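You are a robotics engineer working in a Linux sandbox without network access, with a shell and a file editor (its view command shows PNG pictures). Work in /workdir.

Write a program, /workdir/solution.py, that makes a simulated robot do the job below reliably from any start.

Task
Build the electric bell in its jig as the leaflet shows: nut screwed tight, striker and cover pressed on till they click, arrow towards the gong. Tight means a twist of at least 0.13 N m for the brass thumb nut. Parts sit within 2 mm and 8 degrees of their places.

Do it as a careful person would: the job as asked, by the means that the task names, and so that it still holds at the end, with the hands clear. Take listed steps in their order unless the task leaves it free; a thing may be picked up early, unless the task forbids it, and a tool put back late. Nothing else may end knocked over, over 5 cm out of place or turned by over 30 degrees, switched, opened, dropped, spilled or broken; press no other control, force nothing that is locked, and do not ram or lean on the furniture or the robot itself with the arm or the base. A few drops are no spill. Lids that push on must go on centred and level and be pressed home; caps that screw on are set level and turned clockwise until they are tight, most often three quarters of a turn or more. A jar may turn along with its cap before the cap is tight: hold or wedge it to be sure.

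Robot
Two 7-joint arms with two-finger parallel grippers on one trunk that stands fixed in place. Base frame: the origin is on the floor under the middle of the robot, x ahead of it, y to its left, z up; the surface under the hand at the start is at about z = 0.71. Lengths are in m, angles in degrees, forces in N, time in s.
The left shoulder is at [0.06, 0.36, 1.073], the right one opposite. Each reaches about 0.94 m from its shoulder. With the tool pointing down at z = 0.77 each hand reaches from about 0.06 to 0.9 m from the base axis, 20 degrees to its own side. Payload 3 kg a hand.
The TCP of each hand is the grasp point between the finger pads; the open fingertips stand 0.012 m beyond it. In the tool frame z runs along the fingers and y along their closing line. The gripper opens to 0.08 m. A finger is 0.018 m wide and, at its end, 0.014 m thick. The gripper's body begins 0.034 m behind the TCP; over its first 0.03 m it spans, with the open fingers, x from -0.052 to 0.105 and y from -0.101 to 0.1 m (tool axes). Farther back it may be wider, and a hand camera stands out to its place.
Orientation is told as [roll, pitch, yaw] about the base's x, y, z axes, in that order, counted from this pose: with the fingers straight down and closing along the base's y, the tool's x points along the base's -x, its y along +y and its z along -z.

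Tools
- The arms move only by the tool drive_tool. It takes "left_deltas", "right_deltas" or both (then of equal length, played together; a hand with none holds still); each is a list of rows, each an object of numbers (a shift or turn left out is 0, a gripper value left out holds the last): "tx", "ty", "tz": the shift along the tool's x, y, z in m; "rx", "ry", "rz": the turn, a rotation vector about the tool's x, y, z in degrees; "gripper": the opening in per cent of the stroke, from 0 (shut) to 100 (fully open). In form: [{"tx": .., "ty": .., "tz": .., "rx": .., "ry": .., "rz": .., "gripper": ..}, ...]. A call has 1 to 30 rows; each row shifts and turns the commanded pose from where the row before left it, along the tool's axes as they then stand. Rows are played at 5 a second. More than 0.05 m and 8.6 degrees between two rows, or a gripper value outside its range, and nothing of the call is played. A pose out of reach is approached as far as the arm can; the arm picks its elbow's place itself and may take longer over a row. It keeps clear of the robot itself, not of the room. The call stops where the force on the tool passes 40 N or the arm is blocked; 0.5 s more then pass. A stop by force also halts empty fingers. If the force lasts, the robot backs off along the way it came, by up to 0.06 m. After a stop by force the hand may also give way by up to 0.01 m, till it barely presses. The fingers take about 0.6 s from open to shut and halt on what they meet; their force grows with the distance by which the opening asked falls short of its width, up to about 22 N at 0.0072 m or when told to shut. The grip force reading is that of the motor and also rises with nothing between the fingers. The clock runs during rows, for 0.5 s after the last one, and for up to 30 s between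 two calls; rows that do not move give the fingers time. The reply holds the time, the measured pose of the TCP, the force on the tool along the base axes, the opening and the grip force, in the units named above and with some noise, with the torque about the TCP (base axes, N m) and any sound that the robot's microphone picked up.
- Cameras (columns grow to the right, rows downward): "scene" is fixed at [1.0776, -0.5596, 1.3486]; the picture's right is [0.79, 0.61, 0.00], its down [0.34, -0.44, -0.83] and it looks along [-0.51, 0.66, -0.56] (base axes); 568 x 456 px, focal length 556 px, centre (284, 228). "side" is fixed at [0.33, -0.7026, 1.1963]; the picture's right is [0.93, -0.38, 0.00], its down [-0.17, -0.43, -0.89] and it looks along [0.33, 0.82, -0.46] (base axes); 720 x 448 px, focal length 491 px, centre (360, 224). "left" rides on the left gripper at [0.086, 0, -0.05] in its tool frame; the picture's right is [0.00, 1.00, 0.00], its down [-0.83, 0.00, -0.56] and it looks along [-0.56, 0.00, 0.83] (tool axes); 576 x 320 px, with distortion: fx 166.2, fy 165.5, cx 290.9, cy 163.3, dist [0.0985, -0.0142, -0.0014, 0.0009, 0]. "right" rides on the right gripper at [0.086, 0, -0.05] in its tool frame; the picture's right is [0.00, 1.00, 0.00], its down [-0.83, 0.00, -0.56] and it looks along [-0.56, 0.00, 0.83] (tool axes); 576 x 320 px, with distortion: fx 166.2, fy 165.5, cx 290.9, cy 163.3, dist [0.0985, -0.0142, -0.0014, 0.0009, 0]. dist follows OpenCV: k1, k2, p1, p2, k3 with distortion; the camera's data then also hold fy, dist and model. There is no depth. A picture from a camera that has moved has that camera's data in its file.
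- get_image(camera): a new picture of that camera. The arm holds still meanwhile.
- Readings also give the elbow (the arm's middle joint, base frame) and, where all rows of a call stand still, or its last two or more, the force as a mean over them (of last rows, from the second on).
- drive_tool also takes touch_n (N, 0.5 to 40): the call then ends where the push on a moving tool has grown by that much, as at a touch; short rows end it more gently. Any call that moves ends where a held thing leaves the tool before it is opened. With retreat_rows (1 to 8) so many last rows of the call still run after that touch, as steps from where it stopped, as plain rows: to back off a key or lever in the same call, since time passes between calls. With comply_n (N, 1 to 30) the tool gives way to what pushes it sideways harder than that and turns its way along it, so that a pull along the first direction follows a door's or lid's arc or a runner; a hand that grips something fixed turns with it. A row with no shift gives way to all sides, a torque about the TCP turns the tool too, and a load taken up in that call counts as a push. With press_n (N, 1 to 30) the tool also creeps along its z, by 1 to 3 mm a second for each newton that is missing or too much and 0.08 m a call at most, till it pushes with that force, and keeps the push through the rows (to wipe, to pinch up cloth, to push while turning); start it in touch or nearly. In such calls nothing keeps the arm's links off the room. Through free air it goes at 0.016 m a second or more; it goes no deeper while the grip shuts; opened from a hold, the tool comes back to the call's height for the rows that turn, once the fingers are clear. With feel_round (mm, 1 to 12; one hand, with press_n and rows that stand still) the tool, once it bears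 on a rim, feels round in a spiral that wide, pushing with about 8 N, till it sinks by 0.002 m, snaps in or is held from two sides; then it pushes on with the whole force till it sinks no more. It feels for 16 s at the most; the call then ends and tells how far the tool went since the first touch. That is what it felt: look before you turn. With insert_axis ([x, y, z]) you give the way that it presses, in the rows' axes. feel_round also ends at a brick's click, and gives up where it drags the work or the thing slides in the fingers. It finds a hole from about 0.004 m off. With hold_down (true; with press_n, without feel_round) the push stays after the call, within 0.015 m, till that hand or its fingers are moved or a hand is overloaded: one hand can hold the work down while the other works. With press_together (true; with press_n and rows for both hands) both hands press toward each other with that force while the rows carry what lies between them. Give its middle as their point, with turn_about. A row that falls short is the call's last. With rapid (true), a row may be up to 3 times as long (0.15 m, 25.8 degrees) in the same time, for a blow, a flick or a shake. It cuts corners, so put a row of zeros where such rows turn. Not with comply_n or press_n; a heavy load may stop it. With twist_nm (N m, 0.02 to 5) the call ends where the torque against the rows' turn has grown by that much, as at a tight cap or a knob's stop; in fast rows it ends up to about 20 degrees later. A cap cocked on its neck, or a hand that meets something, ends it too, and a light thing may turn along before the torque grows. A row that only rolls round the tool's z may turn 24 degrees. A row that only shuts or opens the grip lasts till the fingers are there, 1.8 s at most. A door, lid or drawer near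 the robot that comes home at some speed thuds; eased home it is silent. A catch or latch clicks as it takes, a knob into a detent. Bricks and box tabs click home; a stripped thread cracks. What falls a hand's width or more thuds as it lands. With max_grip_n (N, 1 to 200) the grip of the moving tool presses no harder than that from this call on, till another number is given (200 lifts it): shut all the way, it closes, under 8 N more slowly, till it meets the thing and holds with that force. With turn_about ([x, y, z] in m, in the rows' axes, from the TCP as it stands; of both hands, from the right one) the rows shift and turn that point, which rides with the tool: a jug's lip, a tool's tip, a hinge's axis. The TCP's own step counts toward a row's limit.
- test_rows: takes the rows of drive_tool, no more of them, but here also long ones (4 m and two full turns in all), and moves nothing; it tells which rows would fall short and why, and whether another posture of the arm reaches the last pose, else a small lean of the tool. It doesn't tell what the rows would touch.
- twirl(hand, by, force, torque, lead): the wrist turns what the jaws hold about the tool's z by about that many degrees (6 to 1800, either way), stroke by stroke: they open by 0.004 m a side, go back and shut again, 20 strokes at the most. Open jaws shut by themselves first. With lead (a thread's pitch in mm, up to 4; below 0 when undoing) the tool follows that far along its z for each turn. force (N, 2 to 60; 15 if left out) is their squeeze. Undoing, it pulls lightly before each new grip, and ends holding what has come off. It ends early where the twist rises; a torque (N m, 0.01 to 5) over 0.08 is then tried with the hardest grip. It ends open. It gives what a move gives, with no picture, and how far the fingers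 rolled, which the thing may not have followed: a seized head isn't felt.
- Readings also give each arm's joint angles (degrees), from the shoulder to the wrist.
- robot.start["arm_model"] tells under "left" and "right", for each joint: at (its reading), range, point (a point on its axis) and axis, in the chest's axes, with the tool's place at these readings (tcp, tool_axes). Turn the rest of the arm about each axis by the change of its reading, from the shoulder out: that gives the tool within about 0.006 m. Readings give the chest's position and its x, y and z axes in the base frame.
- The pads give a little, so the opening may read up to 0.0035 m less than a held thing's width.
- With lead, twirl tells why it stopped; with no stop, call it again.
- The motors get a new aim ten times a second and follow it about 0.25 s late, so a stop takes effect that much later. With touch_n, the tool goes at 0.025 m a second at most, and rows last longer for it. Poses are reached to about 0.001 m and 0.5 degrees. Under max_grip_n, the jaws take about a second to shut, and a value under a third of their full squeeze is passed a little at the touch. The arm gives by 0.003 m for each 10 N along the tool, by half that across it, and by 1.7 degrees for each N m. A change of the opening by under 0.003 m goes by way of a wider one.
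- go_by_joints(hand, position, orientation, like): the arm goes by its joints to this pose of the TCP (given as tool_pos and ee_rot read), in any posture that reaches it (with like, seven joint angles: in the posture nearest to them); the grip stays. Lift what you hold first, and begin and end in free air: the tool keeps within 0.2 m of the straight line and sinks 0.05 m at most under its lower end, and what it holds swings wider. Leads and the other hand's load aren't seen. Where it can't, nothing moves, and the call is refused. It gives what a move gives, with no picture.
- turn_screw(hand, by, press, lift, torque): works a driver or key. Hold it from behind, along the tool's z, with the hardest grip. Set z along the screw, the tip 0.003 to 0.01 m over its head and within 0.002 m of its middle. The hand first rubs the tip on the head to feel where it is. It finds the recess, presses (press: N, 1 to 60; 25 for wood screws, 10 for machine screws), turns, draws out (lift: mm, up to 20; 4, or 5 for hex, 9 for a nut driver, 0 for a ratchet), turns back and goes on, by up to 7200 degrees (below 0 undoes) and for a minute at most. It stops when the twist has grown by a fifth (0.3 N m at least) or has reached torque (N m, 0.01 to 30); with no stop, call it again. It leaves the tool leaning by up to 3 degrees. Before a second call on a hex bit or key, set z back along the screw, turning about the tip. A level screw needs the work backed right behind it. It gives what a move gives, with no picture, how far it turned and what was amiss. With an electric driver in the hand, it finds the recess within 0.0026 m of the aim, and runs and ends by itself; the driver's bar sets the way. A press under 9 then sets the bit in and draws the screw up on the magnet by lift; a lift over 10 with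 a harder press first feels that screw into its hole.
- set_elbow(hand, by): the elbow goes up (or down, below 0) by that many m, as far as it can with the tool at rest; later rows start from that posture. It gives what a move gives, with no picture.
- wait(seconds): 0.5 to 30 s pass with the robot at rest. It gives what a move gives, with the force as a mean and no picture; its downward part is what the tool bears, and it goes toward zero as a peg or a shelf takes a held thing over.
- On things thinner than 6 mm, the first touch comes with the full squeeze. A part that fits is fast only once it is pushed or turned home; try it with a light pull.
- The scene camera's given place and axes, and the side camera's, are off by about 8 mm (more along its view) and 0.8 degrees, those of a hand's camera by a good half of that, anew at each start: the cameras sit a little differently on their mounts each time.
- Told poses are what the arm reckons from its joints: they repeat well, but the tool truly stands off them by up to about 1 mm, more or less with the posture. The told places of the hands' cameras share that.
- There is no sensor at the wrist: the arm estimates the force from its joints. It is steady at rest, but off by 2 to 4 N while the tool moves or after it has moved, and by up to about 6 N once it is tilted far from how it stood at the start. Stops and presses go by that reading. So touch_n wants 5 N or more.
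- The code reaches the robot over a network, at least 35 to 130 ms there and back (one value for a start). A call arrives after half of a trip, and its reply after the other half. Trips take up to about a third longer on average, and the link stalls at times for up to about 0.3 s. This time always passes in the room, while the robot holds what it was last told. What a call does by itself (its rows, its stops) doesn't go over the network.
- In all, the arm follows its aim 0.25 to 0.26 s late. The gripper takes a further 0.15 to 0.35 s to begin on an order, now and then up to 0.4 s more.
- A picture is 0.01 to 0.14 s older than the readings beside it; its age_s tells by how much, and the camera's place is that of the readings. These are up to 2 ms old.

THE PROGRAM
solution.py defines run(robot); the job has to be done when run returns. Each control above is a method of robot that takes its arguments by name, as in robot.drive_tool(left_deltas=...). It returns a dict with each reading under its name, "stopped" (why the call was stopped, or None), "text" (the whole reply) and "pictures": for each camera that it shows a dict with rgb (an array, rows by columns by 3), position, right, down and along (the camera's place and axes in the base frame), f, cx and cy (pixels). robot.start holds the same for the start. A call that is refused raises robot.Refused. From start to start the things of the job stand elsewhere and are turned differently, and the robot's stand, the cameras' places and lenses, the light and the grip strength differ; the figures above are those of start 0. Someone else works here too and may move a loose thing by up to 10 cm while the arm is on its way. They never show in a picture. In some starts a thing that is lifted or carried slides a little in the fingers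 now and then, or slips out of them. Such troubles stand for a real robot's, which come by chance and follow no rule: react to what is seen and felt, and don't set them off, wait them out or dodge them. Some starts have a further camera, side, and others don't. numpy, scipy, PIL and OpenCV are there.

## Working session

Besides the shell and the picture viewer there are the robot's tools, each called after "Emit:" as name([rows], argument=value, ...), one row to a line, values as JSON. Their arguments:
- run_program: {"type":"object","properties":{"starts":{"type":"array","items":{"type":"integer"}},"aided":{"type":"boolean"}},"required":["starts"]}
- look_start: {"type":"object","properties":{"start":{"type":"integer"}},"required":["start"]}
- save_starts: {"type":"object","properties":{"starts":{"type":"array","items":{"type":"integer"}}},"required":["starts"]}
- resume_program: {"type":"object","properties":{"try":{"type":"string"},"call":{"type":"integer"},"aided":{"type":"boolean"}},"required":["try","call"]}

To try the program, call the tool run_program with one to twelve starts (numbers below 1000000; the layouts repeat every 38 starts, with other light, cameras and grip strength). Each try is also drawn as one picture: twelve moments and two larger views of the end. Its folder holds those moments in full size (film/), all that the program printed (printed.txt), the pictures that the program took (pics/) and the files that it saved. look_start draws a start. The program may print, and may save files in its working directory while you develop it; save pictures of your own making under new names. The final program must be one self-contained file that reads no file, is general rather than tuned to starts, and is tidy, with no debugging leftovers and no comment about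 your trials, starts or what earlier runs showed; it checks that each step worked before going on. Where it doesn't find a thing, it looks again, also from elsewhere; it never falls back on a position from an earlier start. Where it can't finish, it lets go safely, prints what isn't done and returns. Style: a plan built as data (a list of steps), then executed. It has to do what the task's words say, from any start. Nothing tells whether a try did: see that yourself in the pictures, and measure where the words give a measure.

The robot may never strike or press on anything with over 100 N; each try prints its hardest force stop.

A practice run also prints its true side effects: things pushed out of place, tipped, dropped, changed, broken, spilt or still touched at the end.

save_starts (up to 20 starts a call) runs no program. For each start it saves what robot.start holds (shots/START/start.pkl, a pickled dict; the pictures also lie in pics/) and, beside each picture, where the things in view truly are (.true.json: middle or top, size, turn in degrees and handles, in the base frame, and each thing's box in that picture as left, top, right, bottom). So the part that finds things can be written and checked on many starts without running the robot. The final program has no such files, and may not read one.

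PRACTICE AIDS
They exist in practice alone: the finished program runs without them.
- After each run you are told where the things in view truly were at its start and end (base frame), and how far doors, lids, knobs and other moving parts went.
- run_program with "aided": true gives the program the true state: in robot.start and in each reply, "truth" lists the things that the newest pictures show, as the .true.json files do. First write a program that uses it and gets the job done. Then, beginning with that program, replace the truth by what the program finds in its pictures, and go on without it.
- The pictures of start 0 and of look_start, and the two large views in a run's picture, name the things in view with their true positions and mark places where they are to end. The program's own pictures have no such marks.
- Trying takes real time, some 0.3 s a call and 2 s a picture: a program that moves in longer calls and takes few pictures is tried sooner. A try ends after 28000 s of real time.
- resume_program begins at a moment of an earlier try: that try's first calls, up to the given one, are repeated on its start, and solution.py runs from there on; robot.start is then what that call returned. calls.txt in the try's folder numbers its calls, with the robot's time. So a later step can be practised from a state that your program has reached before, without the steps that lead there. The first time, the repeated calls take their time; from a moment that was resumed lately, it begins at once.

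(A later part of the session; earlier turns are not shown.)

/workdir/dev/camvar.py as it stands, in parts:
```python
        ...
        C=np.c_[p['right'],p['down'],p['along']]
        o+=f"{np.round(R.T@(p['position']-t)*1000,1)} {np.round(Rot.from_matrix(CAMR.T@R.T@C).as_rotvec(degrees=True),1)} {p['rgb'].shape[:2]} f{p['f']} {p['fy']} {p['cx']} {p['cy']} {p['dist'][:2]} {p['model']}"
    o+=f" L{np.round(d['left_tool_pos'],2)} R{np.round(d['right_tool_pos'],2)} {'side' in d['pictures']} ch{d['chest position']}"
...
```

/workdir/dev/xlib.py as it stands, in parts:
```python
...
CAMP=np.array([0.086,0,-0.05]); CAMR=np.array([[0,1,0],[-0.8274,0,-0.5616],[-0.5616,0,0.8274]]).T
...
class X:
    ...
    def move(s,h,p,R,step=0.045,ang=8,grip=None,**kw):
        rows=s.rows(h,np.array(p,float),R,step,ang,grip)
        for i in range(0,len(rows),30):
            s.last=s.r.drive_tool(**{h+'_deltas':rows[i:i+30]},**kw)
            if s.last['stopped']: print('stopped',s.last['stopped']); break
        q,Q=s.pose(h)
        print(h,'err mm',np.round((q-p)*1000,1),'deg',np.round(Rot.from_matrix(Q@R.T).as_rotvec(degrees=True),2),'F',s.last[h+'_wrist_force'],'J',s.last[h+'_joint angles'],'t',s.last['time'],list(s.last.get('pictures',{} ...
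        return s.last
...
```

View /workdir/pics/m.png

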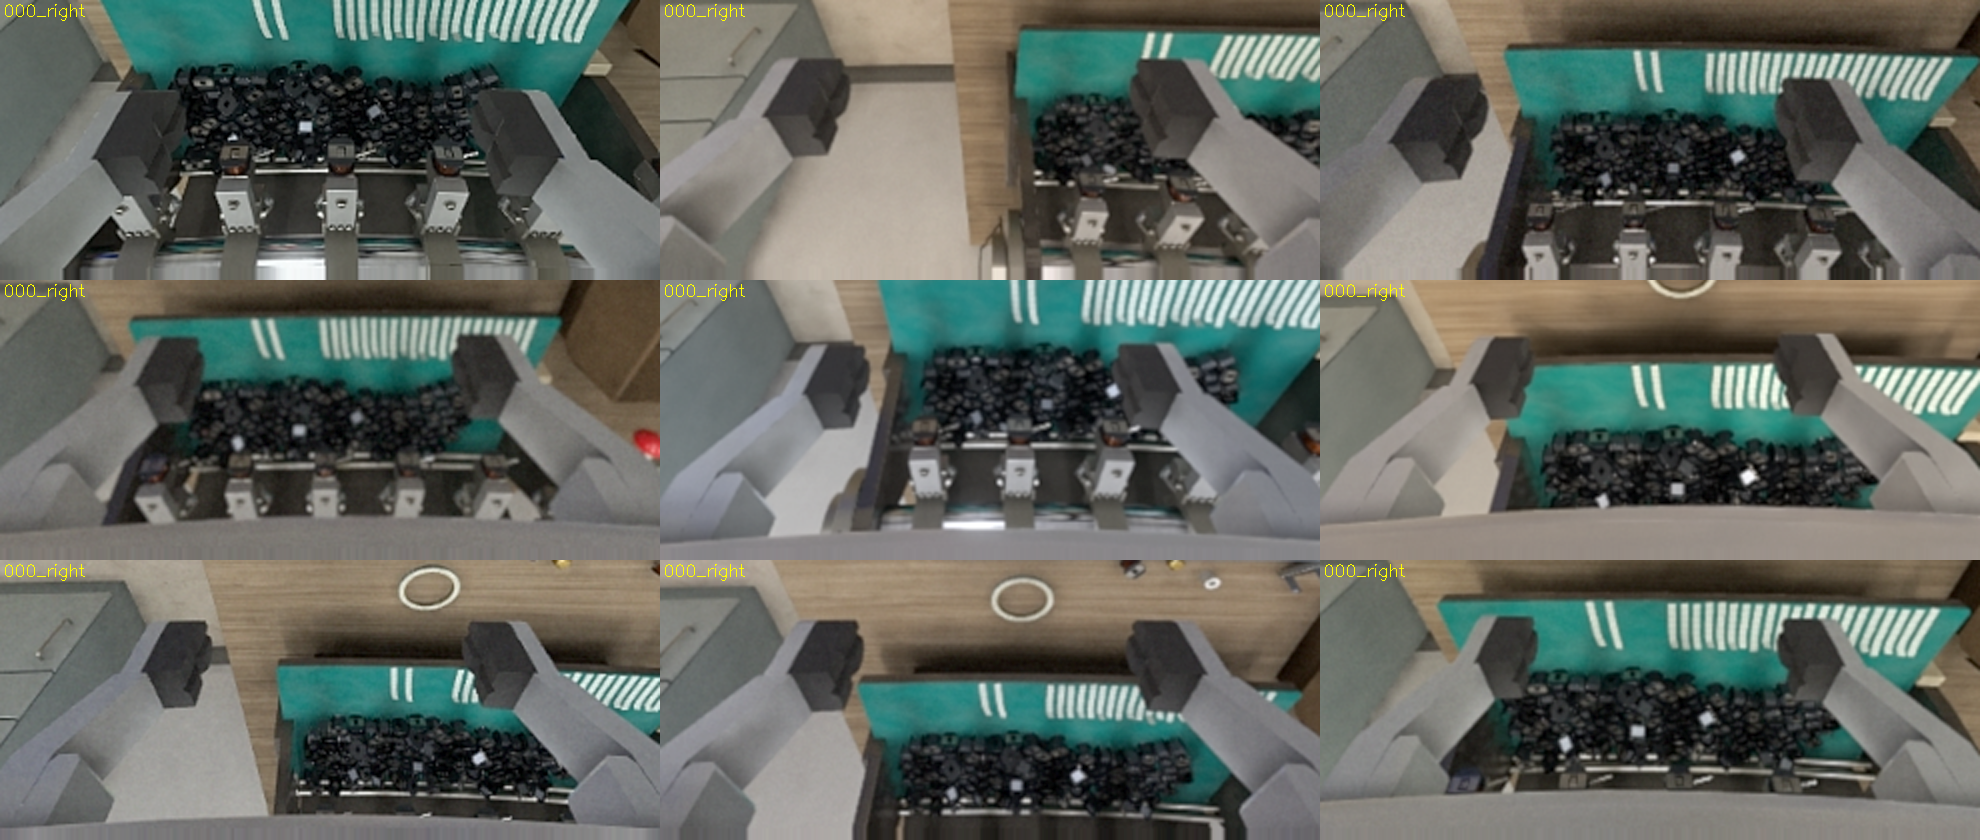

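View /workdir/runs/006_start21/film.png

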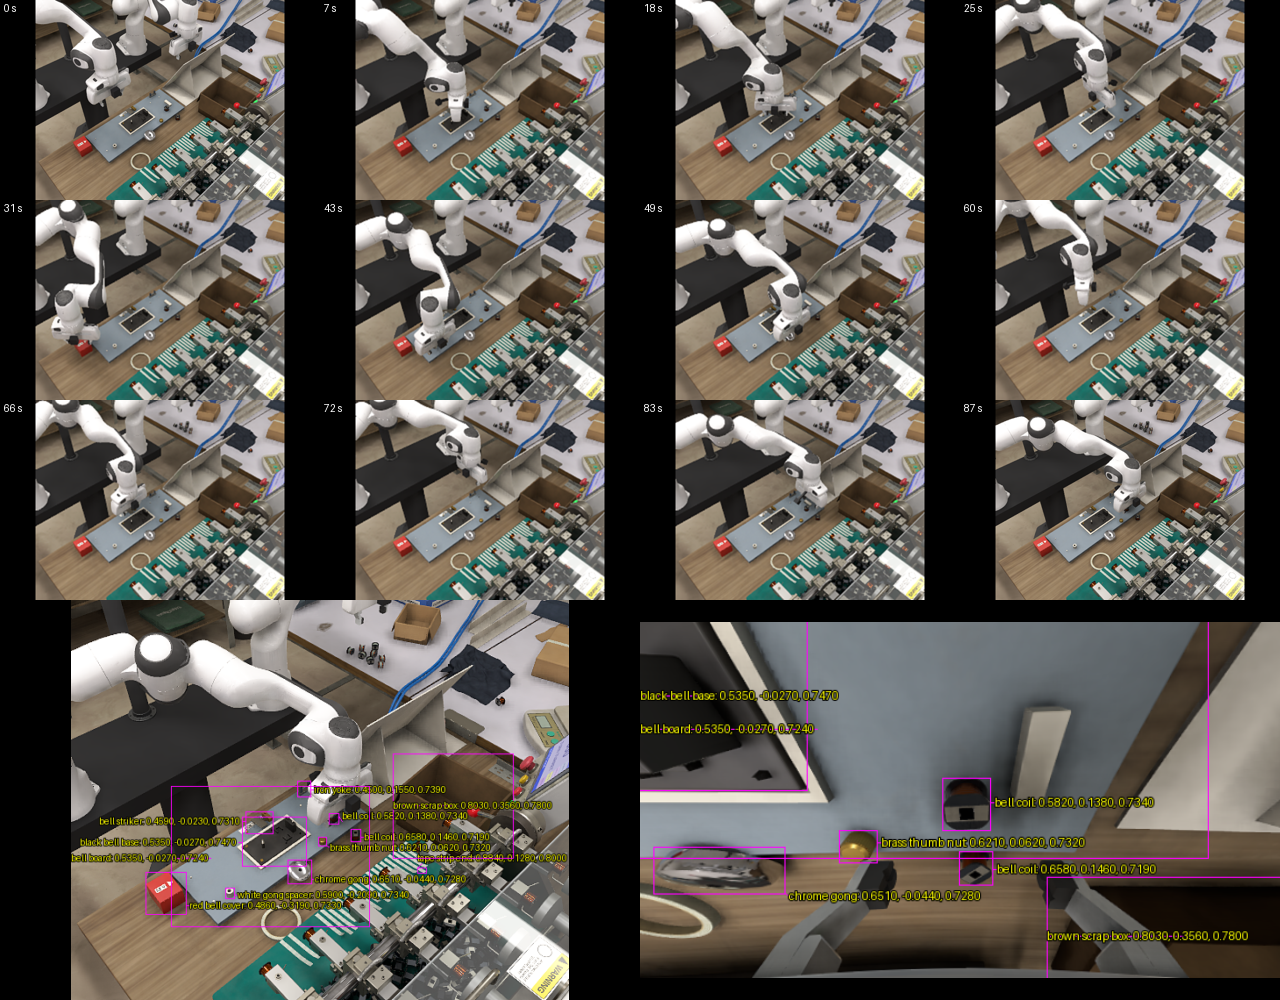

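```bash
cd /workdir; mkdir -p src; cat > src/a_geo.py <<'E'
import cv2
import numpy as np
from scipy.spatial import ConvexHull
from scipy.spatial.transform import Rotation

EX, EY, EZ = np.eye(3)


# ---------------------------------------------------------------- poses (4 x 4 matrices, mm and degrees)

def pose(at=(0, 0, 0), turn=(0, 0, 0)):
    """A pose from a place and either a rotation vector or a rotation matrix."""
    turn = np.asarray(turn, float)
    out = np.eye(4)
    out[:3, :3] = turn if turn.ndim == 2 else cv2.Rodrigues(np.radians(turn))[0]
    out[:3, 3] = at
    return out


def spin(degrees):
    return pose(turn=(0, 0, degrees))


def inv(p):
    return pose(-p[:3, :3].T @ p[:3, 3], p[:3, :3].T)


def carry(p, points):
    """Points moved by a pose, or by each of a stack of poses."""
    points = np.asarray(points, float)
    if p.ndim == 2:
        return points @ p[:3, :3].T + p[:3, 3]
    return points @ p[:, :3, :3].transpose(0, 2, 1) + p[:, None, :3, 3]


def shifted(p, by):
    return pose(by) @ p


def rotvec(p):
    return Rotation.from_matrix(p[:3, :3]).as_rotvec(degrees=True)


def norm(v):
    return np.linalg.norm(v, axis=-1)


def unit(v):
    v = np.asarray(v, float)
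    return v / np.maximum(norm(v), 1e-9)[..., None]


def angle(a, b):
    return np.degrees(np.arccos(np.clip(unit(a) @ unit(b), -1, 1)))


def apart(a, b):
    """Distance and angle between two poses."""
    return norm(a[:3, 3] - b[:3, 3]), norm(rotvec(inv(a) @ b))


def swing(a, b):
    """The least turn that takes direction a to direction b."""
    axis = np.cross(a, b)
    if norm(axis) < 1e-6:
        axis = np.cross(a, [0.6, 0.8, 0.01])
    return pose(turn=unit(axis) * angle(a, b))


# ---------------------------------------------------------------- shapes made of convex solids

class Solid:
    """The convex hull of some corners, of one material."""

    def __init__(self, material, corners):
        self.material = material
        self.corners = np.asarray(corners, float)
        self.hull = ConvexHull(self.corners)
        self.planes = np.unique(self.hull.equations.round(5), axis=0)
        self.middle = self.corners.mean(0)
        self.radius = norm(self.corners - self.middle).max()

    def moved(self, p):
        return Solid(self.material, carry(p, self.corners))

    def gap(self, points):
        """How far the points lie outside (a lower bound), below 0 inside."""
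        return (points @ self.planes[:, :3].T + self.planes[:, 3]).max(-1)

    def blocks(self, points, eye):
        """Which of the points this solid hides from the eye."""
        here = points @ self.planes[:, :3].T + self.planes[:, 3] + 0.02
        there = self.planes[:, :3] @ eye + self.planes[:, 3] + 0.02
        with np.errstate(divide='ignore', invalid='ignore'):
            cross = here / (here - there)
        enter = np.where(here > 0, np.where(there < 0, cross, 2), 0).max(1)
        leave = np.where((there > 0) & (here <= 0), cross, 1).min(1)
        return enter < leave


def box(material, xs, ys, zs):
    return Solid(material, [(x, y, z) for x in xs for y in ys for z in zs])


def lathe(material, profile, at=(0, 0), sides=24):
    """A round solid about a vertical axis, from (radius, height) pairs."""
    turns = np.arange(sides) * 2 * np.pi / sides
    return Solid(material, [(at[0] + r * np.cos(t), at[1] + r * np.sin(t), z) for r, z in profile for t in turns])


def prism(material, outline, zs):
    return Solid(material, [(x, y, z) for x, y in outline for z in zs])


def hidden(solids, points, eye):
    out = np.zeros(len(points), bool)
    rays = unit(points - eye)
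    for solid in solids:
        to = solid.middle - eye
        near = ~out & (to @ to - (rays @ to) ** 2 < solid.radius ** 2)
        if near.any():
            out[near] = solid.blocks(points[near], eye)
    return out


class Shape:
    """Solids, with points spread along their edges."""

    def __init__(self, solids, spacing=1.2):
        self.solids = solids
        rows = []
        for index, solid in enumerate(solids):
            hull = solid.hull
            for face, others in enumerate(hull.neighbors):
                for k, other in enumerate(others):
                    first, second = hull.equations[[face, other], :3]
                    if other < face or first @ second > 0.9999:
                        continue
                    a, b = solid.corners[np.delete(hull.simplices[face], k)]
                    count = max(1, round(norm(b - a) / spacing))
                    rows += [np.r_[a + (b - a) * (i + 0.5) / count, (b - a) / count, first, second, index]
                             for i in range(count)]
        rows = np.array(rows)
        rows = rows[np.min([s.gap(rows[:, :3]) for s in solids], 0) > -0.02]
        self.points, self.steps, self.first, self.second = np.split(rows[:, :12], 4, axis=1)
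        self.owner = rows[:, 12].astype(int)
        self.sharp = (self.first * self.second).sum(1) < 0.55
        self.corners = np.vstack([s.corners for s in solids])

    def edges(self, eye):
        """Numbers of the edge points that show as outline or crease from an eye."""
        to = eye - self.points
        a, b = (to * self.first).sum(1) > 0, (to * self.second).sum(1) > 0
        ids = np.flatnonzero((a != b) | (a & b & self.sharp))
        return ids[~hidden(self.solids, self.points[ids], eye)]
E
cat > dev/vis0.py <<'E'
import sys,pickle,glob,os
sys.path.insert(0,'/workdir/src'); sys.path.insert(0,'/workdir/dev')
from a_geo import *
from scipy.optimize import least_squares
from xlib import rpy2R,CAMP,CAMR
np.set_printoptions(precision=2,suppress=True,linewidth=160)
class V:
    def __init__(s,p,name=''):
        s.name=name; s.rgb=p['rgb']; s.p=p
        s.told=pose(np.array(p['position'])*1000,Rotation.from_matrix(np.c_[p['right'],p['down'],p['along']]).as_matrix())
        s.cam=s.told; s.f=np.array([p['f'],p['fy']]); s.c=np.array([p['cx'],p['cy']]); s.k=p['dist']
        im=cv2.GaussianBlur(s.rgb.astype(np.float32),(0,0),0.6)
        s.gx=cv2.Sobel(im,cv2.CV_32F,1,0,ksize=3)/8; s.gy=cv2.Sobel(im,cv2.CV_32F,0,1,ksize=3)/8
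    def proj(s,P,cam=None,dc=0):
        q=carry(inv(s.cam if cam is None else cam),P)
        z=np.maximum(q[...,2],1); x=q[...,0]/z; y=q[...,1]/z; r=np.minimum(x*x+y*y,5)
        k1,k2,p1,p2,k3=s.k; g=1+r*(k1+r*k2)
        return np.stack([x*g+2*p1*x*y+p2*(r+2*x*x),y*g+p1*(r+2*y*y)+2*p2*x*y],-1)*s.f+s.c+dc
    def rays(s,uv):
        K=np.array([[s.f[0],0,s.c[0]],[0,s.f[1],s.c[1]],[0,0,1]])
        n=cv2.undistortPointsIter(np.array(uv,float).reshape(-1,1,2),K,s.k,None,None,(3,50,1e-9)).reshape(-1,2)
        return unit(np.c_[n,np.ones(len(n))]@s.cam[:3,:3].T)
    def samp(s,im,uv): return cv2.remap(im,uv[...,0].astype(np.float32),uv[...,1].astype(np.float32),cv2.INTER_CUBIC)
    def match(s,P,T,rng,sign=None):
        uv=s.proj(P); t=unit(s.proj(P+T*0.05)-uv); n=np.c_[-t[:,1],t[:,0]]
        o=np.arange(-rng-.5,rng+.51,0.5)
        q=uv[:,None]+o[None,:,None]*n[:,None]
        g=s.samp(s.gx,q)*n[:,0,None,None]+s.samp(s.gy,q)*n[:,1,None,None]
        m=norm(g)/1.73 if sign is None else np.maximum(g.mean(-1)*sign,0)
        pk=(m[:,1:-1]>=m[:,:-2])&(m[:,1:-1]>m[:,2:])
        sc=pk*m[:,1:-1]*np.exp(-0.5*(o[1:-1]/(rng*0.8))**2)
        i=sc.argmax(1)+1; a=np.arange(len(i))
        d=o[i]+0.5*np.clip(0.5*(m[a,i-1]-m[a,i+1])/np.minimum(m[a,i-1]-2*m[a,i]+m[a,i+1],-1e-6),-1,1)
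        ok=(sc.max(1)>1.0)&(uv[:,0]>4)&(uv[:,0]<571)&(uv[:,1]>4)&(uv[:,1]<315)
        return uv+n*d[:,None],n,ok*np.minimum(m[a,i]/8,1)
def load(f):
    r=pickle.load(open(f,'rb')); return V(list(r['pictures'].values())[0],os.path.basename(f)[:-4])
def ortho(v,F,xs,ys,z,res=0.2):
    X,Y=np.meshgrid(np.arange(*xs,res),np.arange(ys[1],ys[0],-res))
    return v.samp(v.rgb,v.proj(carry(F,np.stack([X,Y,X*0+z],-1))))
def overlay(v,items,sc=5,size=(100,90),c=None,g=0.7):
    uvs=[]
    for sh,T in items:
        i=sh.edges(carry(inv(T),v.cam[:3,3])); uvs.append(v.proj(carry(T,sh.points[i])))
    if c is None: c=(uvs[0].min(0)+uvs[0].max(0))/2
    o=np.array(c)-np.array(size)/2
    im=cv2.warpAffine(v.rgb,np.array([[sc,0,-o[0]*sc],[0,sc,-o[1]*sc]],float),(int(size[0]*sc),int(size[1]*sc)),flags=cv2.INTER_CUBIC)
    im=(255*(im/255.)**g).astype(np.uint8)[:,:,::-1].copy()
    for uv in uvs:
        for u in (uv-o)*sc: cv2.circle(im,(int(u[0]*16),int(u[1]*16)),14,(0,255,0),-1,cv2.LINE_AA,4)
    cv2.putText(im,v.name,(3,14),0,.5,(0,255,255),1)
    return im
def sheet(ims,cols,out='/workdir/pics/m.png'):
    ims=list(ims)
    while len(ims)%cols: ims.append(ims[0]*0)
    cv2.imwrite(out,np.vstack([np.hstack(ims[i:i+cols]) for i in range(0,len(ims),cols)]))
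E
cat > dev/cal0.py <<'E'
from vis0 import *
def rect(a,b,z,n=40):
    P=[];T=[]
    for (p,q) in (((-a,-b),(a,-b)),((a,-b),(a,b)),((a,b),(-a,b)),((-a,b),(-a,-b))):
        p=np.r_[p,z];q=np.r_[q,z]
        for t in np.linspace(.06,.94,n): P.append(p+(q-p)*t);T.append(unit(q-p))
    return np.array(P),np.array(T)
def calib(vs,J0,free=True):
    # x: cam 6, jig x y z yaw, outer a b h, inner a b, dc 2, board a b
    x=np.r_[np.zeros(10),83,48,8,75.5,40.5,0,0,250,100]
    def geo(x):
        J=J0@pose(x[6:9],(0,0,x[9]))
        return J,[rect(x[10],x[11],x[12]),rect(x[13],x[14],x[12]),rect(x[17],x[18],0,60)]
    for rng in (10,7,5,3,2,1.5,1.5):
        J,G=geo(x); obs=[]
        for v in vs:
            v.cam=v.told@pose(x[:3],x[3:6]); v.c=np.array([v.p['cx'],v.p['cy']])+x[15:17]
            for k,(P,T) in enumerate(G):
                if k==2 and rng>3: continue
                uv,n,w=v.match(carry(J,P),T@J[:3,:3].T,rng,(-1,1,None)[k])
                w=w*~((uv[:,1]>205)&(np.abs(uv[:,0]-291)>50))*(uv[:,1]<290)*(carry(inv(v.cam),carry(J,P))[:,2]>30)
                w=w*(norm(carry(inv(v.cam),carry(J,P))[:,:2])/carry(inv(v.cam),carry(J,P))[:,2]<1.7)
                obs.append((v,k,uv,n,w))
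            v.c=np.array([v.p['cx'],v.p['cy']])
        def res(x,det=False):
            J,G=geo(x); D=pose(x[:3],x[3:6])
            r=[((v.proj(carry(J,G[k][0]),v.told@D,x[15:17])-uv)*n).sum(1)*w for v,k,uv,n,w in obs]
            if det: return r
            return np.concatenate(r+[x[15:17]*(0.3 if rng<3 else 100),(x[17:19]-[250,100])*.3,(x[10:15]-[83,48,8,75.5,40.5])*(.1 if rng<5 else 5)])
        x=least_squares(res,x,loss='cauchy',f_scale=max(rng/4,0.4),max_nfev=15).x
        r=res(x); print(rng,x,np.median(np.abs(r[r!=0])))
    for v in vs: v.cam=v.told@pose(x[:3],x[3:6]); v.c=v.c+x[15:17]
    r=res(x,True)
    print([ (o[0].name,round(float(np.median(np.abs(a[a!=0]))),2)) for o,a in zip(obs,r) if o[1]==0 and (a!=0).sum()>20])
    return x,geo(x)[0]
if __name__=='__main__':
    vs=[load(f) for f in sorted(glob.glob('/workdir/runs/006_start21/*.pkl'))]
    x,J=calib([v for v in vs if v.name[:4] in('base','ov0','stri','gong','nut0','nut1')],pose((535,-27,725),(0,0,-90)))
    pickle.dump((x,J),open('/workdir/dev/cal21.pkl','wb')); print(J)
E
cd dev; time python3 cal0.py
```

```text
10 [ -1.66   0.44  -4.7   -0.09   0.09   0.25   1.92   1.71  -2.97   0.01  83.51  48.66   8.    76.63  41.41  -0.    -0.07 250.   100.  ] 0.22301642354363943
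7 [ -1.7    0.32  -5.07  -0.05   0.09   0.26   1.97   1.78  -3.03   0.04  83.75  48.74   8.    76.85  41.6   -0.    -0.3  250.   100.  ] 0.2146082671363139
5 [ -1.71   0.34  -5.06  -0.04   0.1    0.26   1.97   1.78  -3.03   0.04  83.75  48.75   8.    76.85  41.59  -0.    -0.34 250.   100.  ] 0.20847137179646902
3 [ -1.7    0.58  -5.25  -0.     0.09   0.23   1.96   1.76  -1.43   0.05  83.75  48.76   6.61  76.87  41.56  -0.    -0.3  249.97  99.61] 0.19943095830691404
2 [ -1.74   0.62  -5.27   0.02   0.08   0.23   1.96   1.76  -1.34   0.05  83.76  48.76   6.56  76.88  41.54  -0.13  -0.37 249.87  99.6 ] 0.1871653823481983
1.5 [ -1.74   0.66  -5.29   0.02   0.08   0.22   1.96   1.75  -1.31   0.06  83.76  48.76   6.55  76.89  41.52  -0.13  -0.34 249.83  99.59] 0.18103599614822144
1.5 [ -1.74   0.66  -5.29   0.03   0.08   0.22   1.96   1.75  -1.31   0.06  83.76  48.77   6.54  76.89  41.52  -0.13  -0.34 249.83  99.59] 0.17910401054726677
[('base0', 0.31), ('base1', 0.19), ('base2', 0.37), ('base3', 0.43), ('base4', 0.34), ('base5', 0.53), ('base6', 0.39), ('base7', 0.41), ('base8', 0.23), ('base9', 0.27), ('gong0', 0.39), ('gong1', 0.55), ('gong2', 0.18), ('nut0', 1.18), ('nut1', 0.24), ('ov0', 0.2), ('striker0', 0.1), ('striker1', 0.21), ('striker2', 0.29), ('striker3', 0.38), ('striker4', 0.08)]
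[[  0.     1.     0.   536.75]
 [ -1.     0.     0.   -28.96]
 [  0.     0.     1.   723.69]
 [  0.     0.     0.     1.  ]]
real	0m12.698s
user	0m17.051s
sys	0m0.412s
```

```bash
cd /workdir/dev; cat > t1.py <<'E'
from vis0 import *
x,J=pickle.load(open('cal21.pkl','rb'))
def L(n):
    v=load(f'/workdir/runs/006_start21/{n}.pkl'); v.cam=v.told@pose(x[:3],x[3:6]); v.c=v.c+x[15:17]; return v
def grid(im,xs,ys,res):
    im=(255*(im/255.)**0.6).astype(np.uint8)[:,:,::-1].copy()
    for a in range(int(np.ceil(xs[0]/10))*10,xs[1],10):
        for b in range(int(np.ceil(ys[0]/10))*10,ys[1],10):
            cv2.circle(im,(int((a-xs[0])/res),int((ys[1]-b)/res)),1,(0,0,255),-1)
        cv2.putText(im,str(a),(int((a-xs[0])/res)-8,10),0,.35,(0,0,255))
    return im
if __name__=='__main__':
    xs,ys=(-90,90),(-55,55)
    sheet([grid(ortho(L(n),J,xs,ys,6.0,0.2),xs,ys,.2) for n in ('base0','base8','base4','base6')],2)
    xs,ys=(-330,330),(-200,260)
    sheet([grid(ortho(L('ov0'),J,xs,ys,0.0,0.5),xs,ys,.5)],1,'/workdir/pics/m2.png')
E
python3 t1.py
```

```text
(no output)
```

View /workdir/pics/m.png

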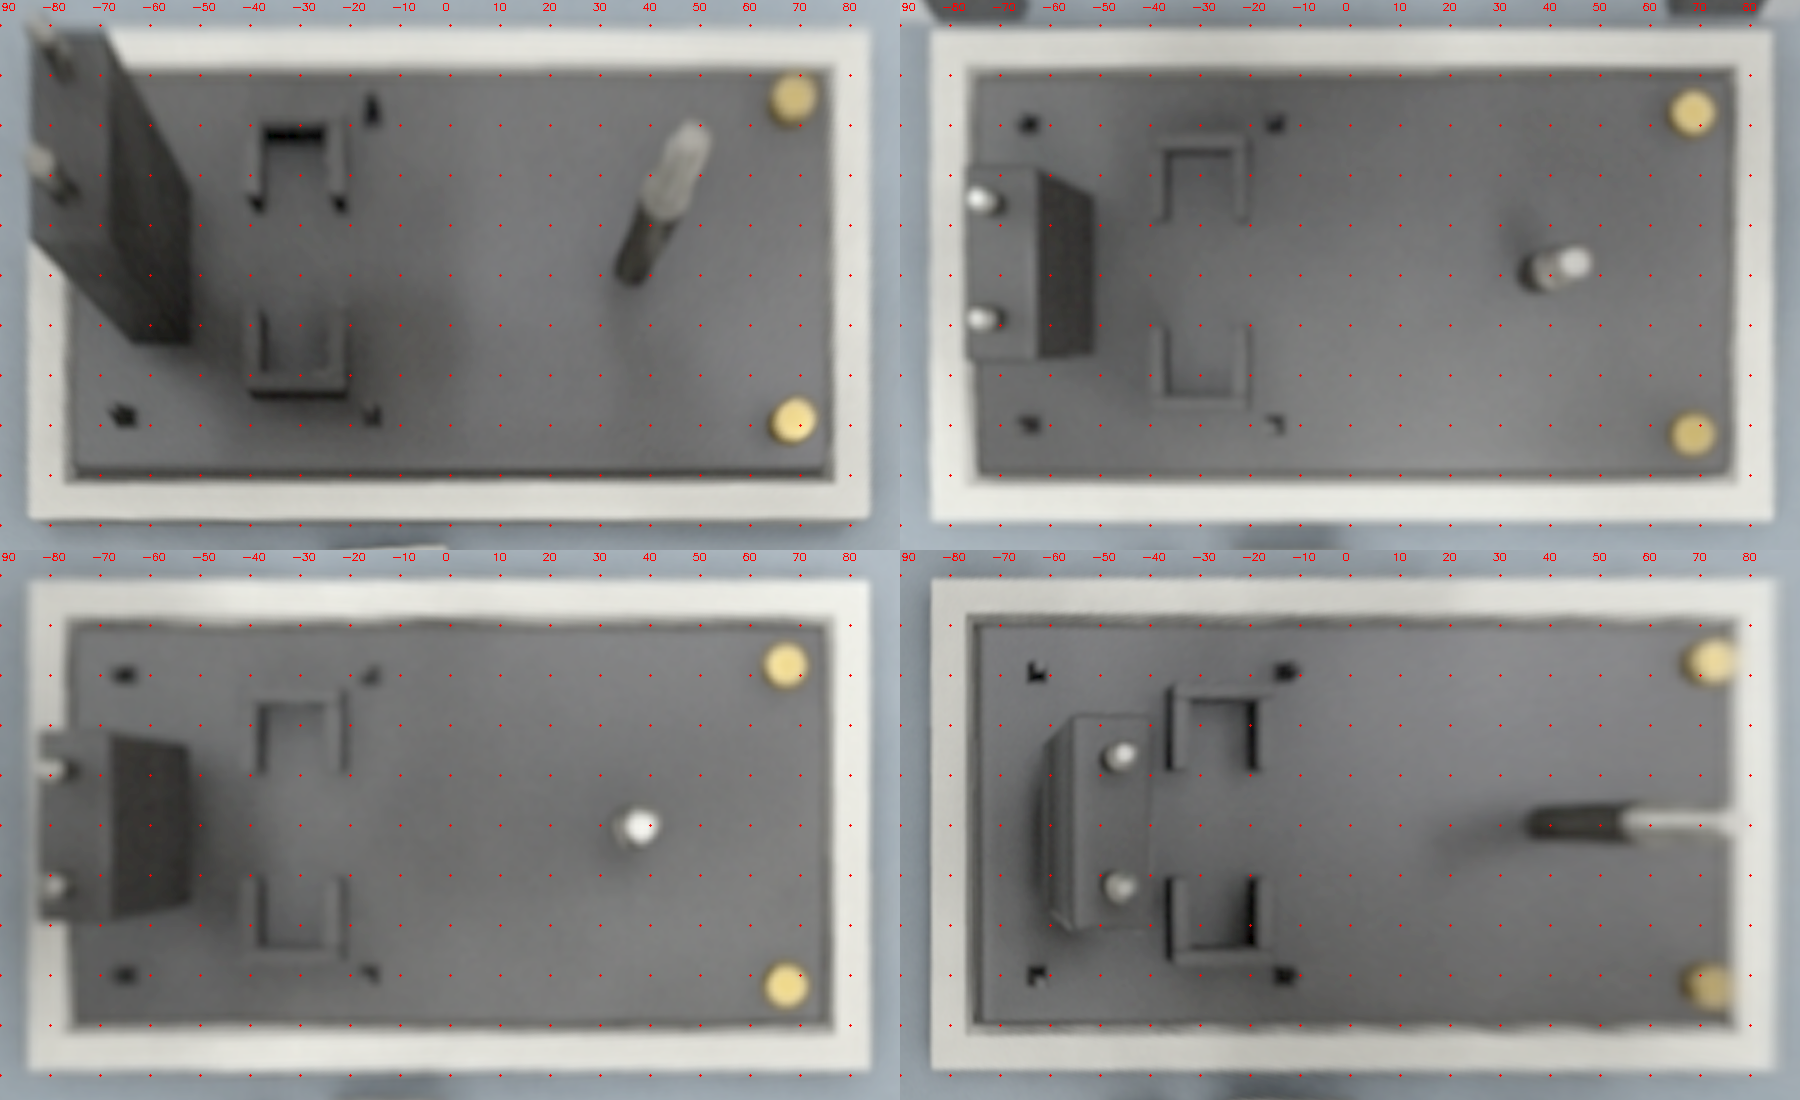

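```bash
cd /workdir/dev; cat > pfit.py <<'E'
from vis0 import *
import a_geo
def bary(sh):
    off=np.cumsum([0]+[len(s.corners) for s in sh.solids]); out=[]
    for p,st,o in zip(sh.points,sh.steps,sh.owner):
        C=sh.solids[o].corners; d=unit(st); t=(C-p)@d; on=np.flatnonzero(norm(C-p-t[:,None]*d)<1e-4)
        a=on[t[on].argmin()];b=on[t[on].argmax()]
        out.append((off[o]+a,off[o]+b,-t[a]/(t[b]-t[a])))
    out=np.array(out); return out[:,0].astype(int),out[:,1].astype(int),out[:,2:]
FING=[box('f',(-10,10),(s*39,s*56),(-8,13)) for s in(1,-1)]+[Solid('f',[(x,s*y,z) for x in(-12,12) for y,z in((42,-8),(57,-8),(42,-40),(75,-40))]) for s in(1,-1)]+[box('f',(-35,35),(-100,100),(-90,-34))]
NOM=pose(CAMP*1000,Rotation.from_matrix(CAMR).as_matrix())
class Ob:
    def __init__(s,fn,par,T,views,fix=(),prior=1.0,sig=(30,)*6,sp=1.2):
        s.fn,s.par,s.T,s.views,s.sig,s.sp=fn,dict(par),T,views,np.array(sig,float),sp; s.par0=dict(par); s.free=[k for k in par if k not in fix]; s.prior=prior; s.T0=T
    def shape(s): return Shape(s.fn(**s.par),s.sp)
def fit(obs,rngs,vsig=(0.4,0.1),freeview=True,verbose=True,occ=()):
    views=list({id(v):v for o in obs for v in o.views}.values())
    for v in views:
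        if not hasattr(v,'cam0'): v.cam0=v.cam; v.dx=np.zeros(6)
    vi={id(v):6*i for i,v in enumerate(views)}; n=6*len(views); oi=[]
    for o in obs: oi.append(n); n+=6+len(o.free)
    for rng in rngs:
        H=np.zeros((n,n)); g=np.zeros(n); st=[]
        shs=[o.shape() for o in obs]
        for o,i0,sh in zip(obs,oi,shs):
            dP=[]
            if o.free:
                a,b,t=bary(sh)
                for k in o.free:
                    C=np.vstack([s.corners for s in o.fn(**{**o.par,k:o.par[k]+0.01})]); dP.append(((C[a]*(1-t)+C[b]*t)-sh.points)/0.01@o.T[:3,:3].T)
            rs=[]
            for v in o.views:
                eye=v.cam[:3,3]; ids=sh.edges(carry(inv(o.T),eye)); P=carry(o.T,sh.points[ids])
                tool=v.told@inv(NOM); ok=~hidden(FING,carry(inv(tool),P),carry(inv(tool),eye))
                for o2,sh2 in list(zip(obs,shs))+list(occ):
                    if o2 is not o: ok&=~hidden(sh2.solids,carry(inv(o2.T),P),carry(inv(o2.T),eye))
                q=carry(inv(v.cam),P); ok&=(q[:,2]>20)&(norm(q[:,:2])<1.7*q[:,2])
                ids=ids[ok];P=P[ok]
                if len(ids)<3: continue
                S=sh.steps[ids]@o.T[:3,:3].T
                uv,nn,w=v.match(P,unit(S),rng); u0=v.proj(P)
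                w=w*np.minimum(norm(v.proj(P+S)-u0)/2,1)
                r=((u0-uv)*nn).sum(1); G=np.stack([((v.proj(P+e*0.01)-u0)*nn).sum(1)/0.01 for e in np.eye(3)],1)
                w=w/(1+(r/max(rng/3,0.4))**2)/0.6**2; rs.append(r[w>0])
                Jm=np.c_[-G,-np.radians(np.cross(P-eye,G)),G,np.radians(np.cross(P-o.T[:3,3],G))]
                if dP: Jm=np.c_[Jm,np.stack([(d[ids]*G).sum(1) for d in dP],1)]
                ix=np.r_[vi[id(v)]+np.arange(6),i0+np.arange(6+len(dP))]
                H[np.ix_(ix,ix)]+=Jm.T@(Jm*w[:,None]); g[ix]+=Jm.T@(w*r)
            st.append(round(float(np.median(np.abs(np.concatenate(rs)))),2))
            ix=i0+np.arange(6); H[ix,ix]+=1/o.sig**2+0.05; g[ix]+=np.r_[o.T[:3,3]-o.T0[:3,3],rotvec(o.T@inv(o.T0))]/o.sig**2
            for j,k in enumerate(o.free): H[i0+6+j,i0+6+j]+=1/o.prior**2; g[i0+6+j]+=(o.par[k]-o.par0[k])/o.prior**2
        sg=np.repeat(vsig,3) if freeview else np.full(6,1e-4)
        for v in views:
            ix=vi[id(v)]+np.arange(6); H[ix,ix]+=1/sg**2; g[ix]+=(v.dx/sg**2 if freeview else 0)
        d=-np.linalg.solve(H,g)
        for v in views:
            e=d[vi[id(v)]:][:6]; v.dx=v.dx+e; v.cam=pose(v.cam[:3,3]+e[:3],(pose(turn=e[3:])@v.cam)[:3,:3])
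        for o,i0 in zip(obs,oi):
            e=d[i0:i0+6]; o.T=pose(o.T[:3,3]+e[:3],(pose(turn=e[3:])@o.T)[:3,:3])
            for j,k in enumerate(o.free): o.par[k]+=d[i0+6+j]
    if verbose:
        print('res',st)
        for o in obs: print(o.fn.__name__,o.T[:3,3],rotvec(o.T),{k:round(float(o.par[k]),2) for k in o.free})
def rr(a,b,r,n=5): return [(sx*(a-r+r*np.cos(t)),sy*(b-r+r*np.sin(t))) for sx in(1,-1) for sy in(1,-1) for t in np.linspace(0,np.pi/2,n)]
def frame(a=83.6,b=48.6,ia=76,ib=41,h=6.5,A=250,B=100,lx0=-35,lx1=35,ly0=-93,ly1=-80):
    return [box('w',(-a,a),(s*ib,s*b),(0,h)) for s in(1,-1)]+[box('w',(s*ia,s*a),(-b+.03,b-.03),(0,h-.03)) for s in(1,-1)]+[box('b',(-A,A),(-B,B),(-15,0)),box('w',(lx0,lx1),(ly0,ly1),(0,.1))]
def base(h=8,px0=-63,px1=-51,py=15,ph=38,nx=-57,ny=9,nr=2,nh=45,sx=36,sr=3,sh=26,tr=2.5,th=39,tx=68,ty=32,tR=4,tH=9.5,kx=-30,ki=6.3,ko=9,kyi=23.3,kyo=26,ky0=10,kh=12,gx0=-63,gx1=-15,gy=30,gr=1.5,gh=12):
    S=[box('k',(-75,75),(-40,40),(0,h)),box('k',(px0,px1),(-py,py),(h,ph)),lathe('s',[(sr,h),(sr,sh)],(sx,0),12),lathe('s',[(tr,sh),(tr,th)],(sx,0),12)]
    for s in(1,-1):
        S+=[lathe('s',[(nr,ph),(nr,nh)],(nx,s*ny),12),lathe('y',[(tR,h),(tR,tH)],(tx,s*ty),12),box('k',(kx-ko+.03,kx+ko-.03),(s*kyi,s*kyo),(h,kh-.03))]
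        S+=[box('k',(kx+q*ki,kx+q*ko),(s*ky0,s*(kyo-.03)),(h,kh)) for q in(1,-1)]
        S+=[lathe('k',[(gr,h),(gr,gh)],(gx,s*gy),8) for gx in(gx0,gx1)]
    return S
def yoke(a=6,b=23,h=6,y=15,px=3.7,py=3.7,h1=26,h2=29,c=1.2):
    return [box('s',(-a,a),(-b,b),(0,h))]+[Solid('i',[(i*(px-d),s*y+j*(py-d),z) for i in(1,-1) for j in(1,-1) for d,z in((0,h),(0,h1),(c,h2))]) for s in(1,-1)]
def coil(a=13,b=12,r=7,t=1.5,H=19,wa=10.5,wb=9.5,wr=6,la=12,lb=6,ha=4,hb=4):
    return [prism('k',rr(a,b,r),(0,t)),prism('k',rr(a,b,r),(H-t,H)),prism('c',rr(wa,wb,wr),(t,H-t)),box('l',(-la,la),(-lb,lb),(H,H+.05)),box('k',(-ha,ha),(-hb,hb),(H,H+.1))]
def spacer(r=9,h=18,ri=4.2): return [lathe('w',[(r,0),(r,h)]),lathe('k',[(ri,h),(ri,h+.05)])]
def nut(r=10,h=14,c=1.5,ch=1.5): return [lathe('y',[(r,0),(r,h-ch),(r-c,h)])]
def gong(r=29,h0=7,r1=27,h1=11,h2=14.5,h3=16.5,H=17,ri=3.7): return [lathe('g',[(r,0),(r,h0),(r1,h1),(19,h2),(10,h3),(ri+1,H)],sides=36),lathe('k',[(ri,H),(ri,H+.05)],sides=16)]
def striker(a=6,b=15,h=9,hy=9,hr=2.2,lw=6,lz=3,x0=13,x1=37,pw=21,z0=2,z1=4,wx=68,wz=3,bx=70,bz=-8,br=3.5):
    ball=[(br*np.cos(t)+1e-3,bz+br*np.sin(t)) for t in np.radians([-90,-54,-18,18,54,90])]
    return [box('y',(-a,a),(-b,b),(0,h)),box('s',(a,x0),(-lw,lw),(lz-.2,lz+.2)),box('s',(x0,x1),(-pw,pw),(z0,z1)),box('s',(x1,wx),(-.6,.6),(wz-.6,wz+.6)),lathe('y',ball,(bx,0),12)]+[lathe('k',[(hr,h),(hr,h+.05)],(0,s*hy),12) for s in(1,-1)]
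def cover(a=29,b=34.5,h=47,l0=-21,l1=7,lw=7,t0=12,t1=24,tw=8,sw=3.5,sh=35):
    return [box('r',(-a,a),(-b,b),(0,h)),box('w',(l0,l1),(-lw,lw),(h,h+.05)),prism('w',[(t0,tw),(t0,-tw),(t1,0)],(h,h+.05)),box('k',(a,a+.05),(-sw,sw),(0,sh))]
import inspect
def defs(fn): return {k:float(p.default) for k,p in inspect.signature(fn).parameters.items()}
E
cat > t2.py <<'E'
from pfit import *
from t1 import L,J
vs=[L('base%d'%i) for i in range(10)]+[L('ov0')]+[L('striker%d'%i) for i in range(5)]
F=Ob(frame,defs(frame),J,vs,fix=('A','B'),sp=3); B=Ob(base,defs(base),J,vs[:10],sig=(.5,.5,.01,.01,.01,.3))
fit([Ob(frame,defs(frame),J,vs,fix=defs(frame),sp=3,sig=(.01,)*6)],(2,2,2))
fit([F,B],(3,3,2,2,1.5,1.5,1,1,1))
for v in vs: print(v.name,v.dx)
sheet([overlay(v,[(B.shape(),B.T),(F.shape(),F.T)],3.5,(250,170),(291,163)) for v in [vs[i] for i in (0,2,5,6)]],2)
E
time python3 t2.py
```

```text
res [0.34]
frame [536.75 -28.96 723.69] [  0.     0.01 -89.94] {}
res [0.14, 0.39]
frame [536.91 -29.13 723.35] [ -0.06   0.02 -89.94] {'a': 83.86, 'b': 48.88, 'ia': 76.97, 'ib': 41.63, 'h': 6.69, 'lx0': -34.85, 'lx1': 34.49, 'ly0': -92.9, 'ly1': -81.28}
base [536.93 -29.35 723.69] [  0.     0.   -89.95] {'h': 8.31, 'px0': -62.33, 'px1': -50.66, 'py': 15.61, 'ph': 37.77, 'nx': -56.41, 'ny': 9.0, 'nr': 1.74, 'nh': 44.13, 'sx': 35.92, 'sr': 3.72, 'sh': 26.09, 'tr': 2.37, 'th': 37.71, 'tx': 65.95, 'ty': 31.1, 'tR': 3.61, 'tH': 11.27, 'kx': -29.47, 'ki': 8.04, 'ko': 8.05, 'kyi': 24.8, 'kyo': 24.87, 'ky0': 9.91, 'kh': 11.57, 'gx0': -63.44, 'gx1': -15.22, 'gy': 29.6, 'gr': 2.1, 'gh': 9.02}
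base0 [-0.11 -0.11 -0.04 -0.07 -0.07 -0.02]
base1 [ 0.06 -0.02  0.09 -0.04  0.01  0.05]
base2 [ 0.2  -0.14  0.08 -0.07 -0.01  0.03]
base3 [ 0.26 -0.16  0.23 -0.05 -0.07 -0.01]
base4 [ 0.07  0.19  0.3  -0.13 -0.02 -0.03]
base5 [-0.04 -0.05  0.07 -0.01  0.05 -0.03]
base6 [-0.09 -0.23 -0.01  0.04  0.01  0.04]
base7 [ 0.2  -0.16  0.22 -0.01 -0.09  0.  ]
base8 [ 0.19  0.25 -0.06 -0.01  0.02 -0.04]
base9 [0.1  0.32 0.67 0.03 0.01 0.05]
ov0 [-0.35 -0.04  0.2  -0.04 -0.08  0.02]
striker0 [-0.16 -0.1   0.13 -0.05 -0.01  0.01]
striker1 [-0.38  0.12  0.19 -0.05  0.02 -0.06]
striker2 [ 0.01 -0.12 -0.06 -0.04  0.03 -0.01]
striker3 [-0.22 -0.36 -0.02  0.02  0.08  0.06]
striker4 [ 0.16  0.86  0.2  -0.02  0.06 -0.03]
real	0m5.190s
user	0m6.524s
sys	0m0.236s
```

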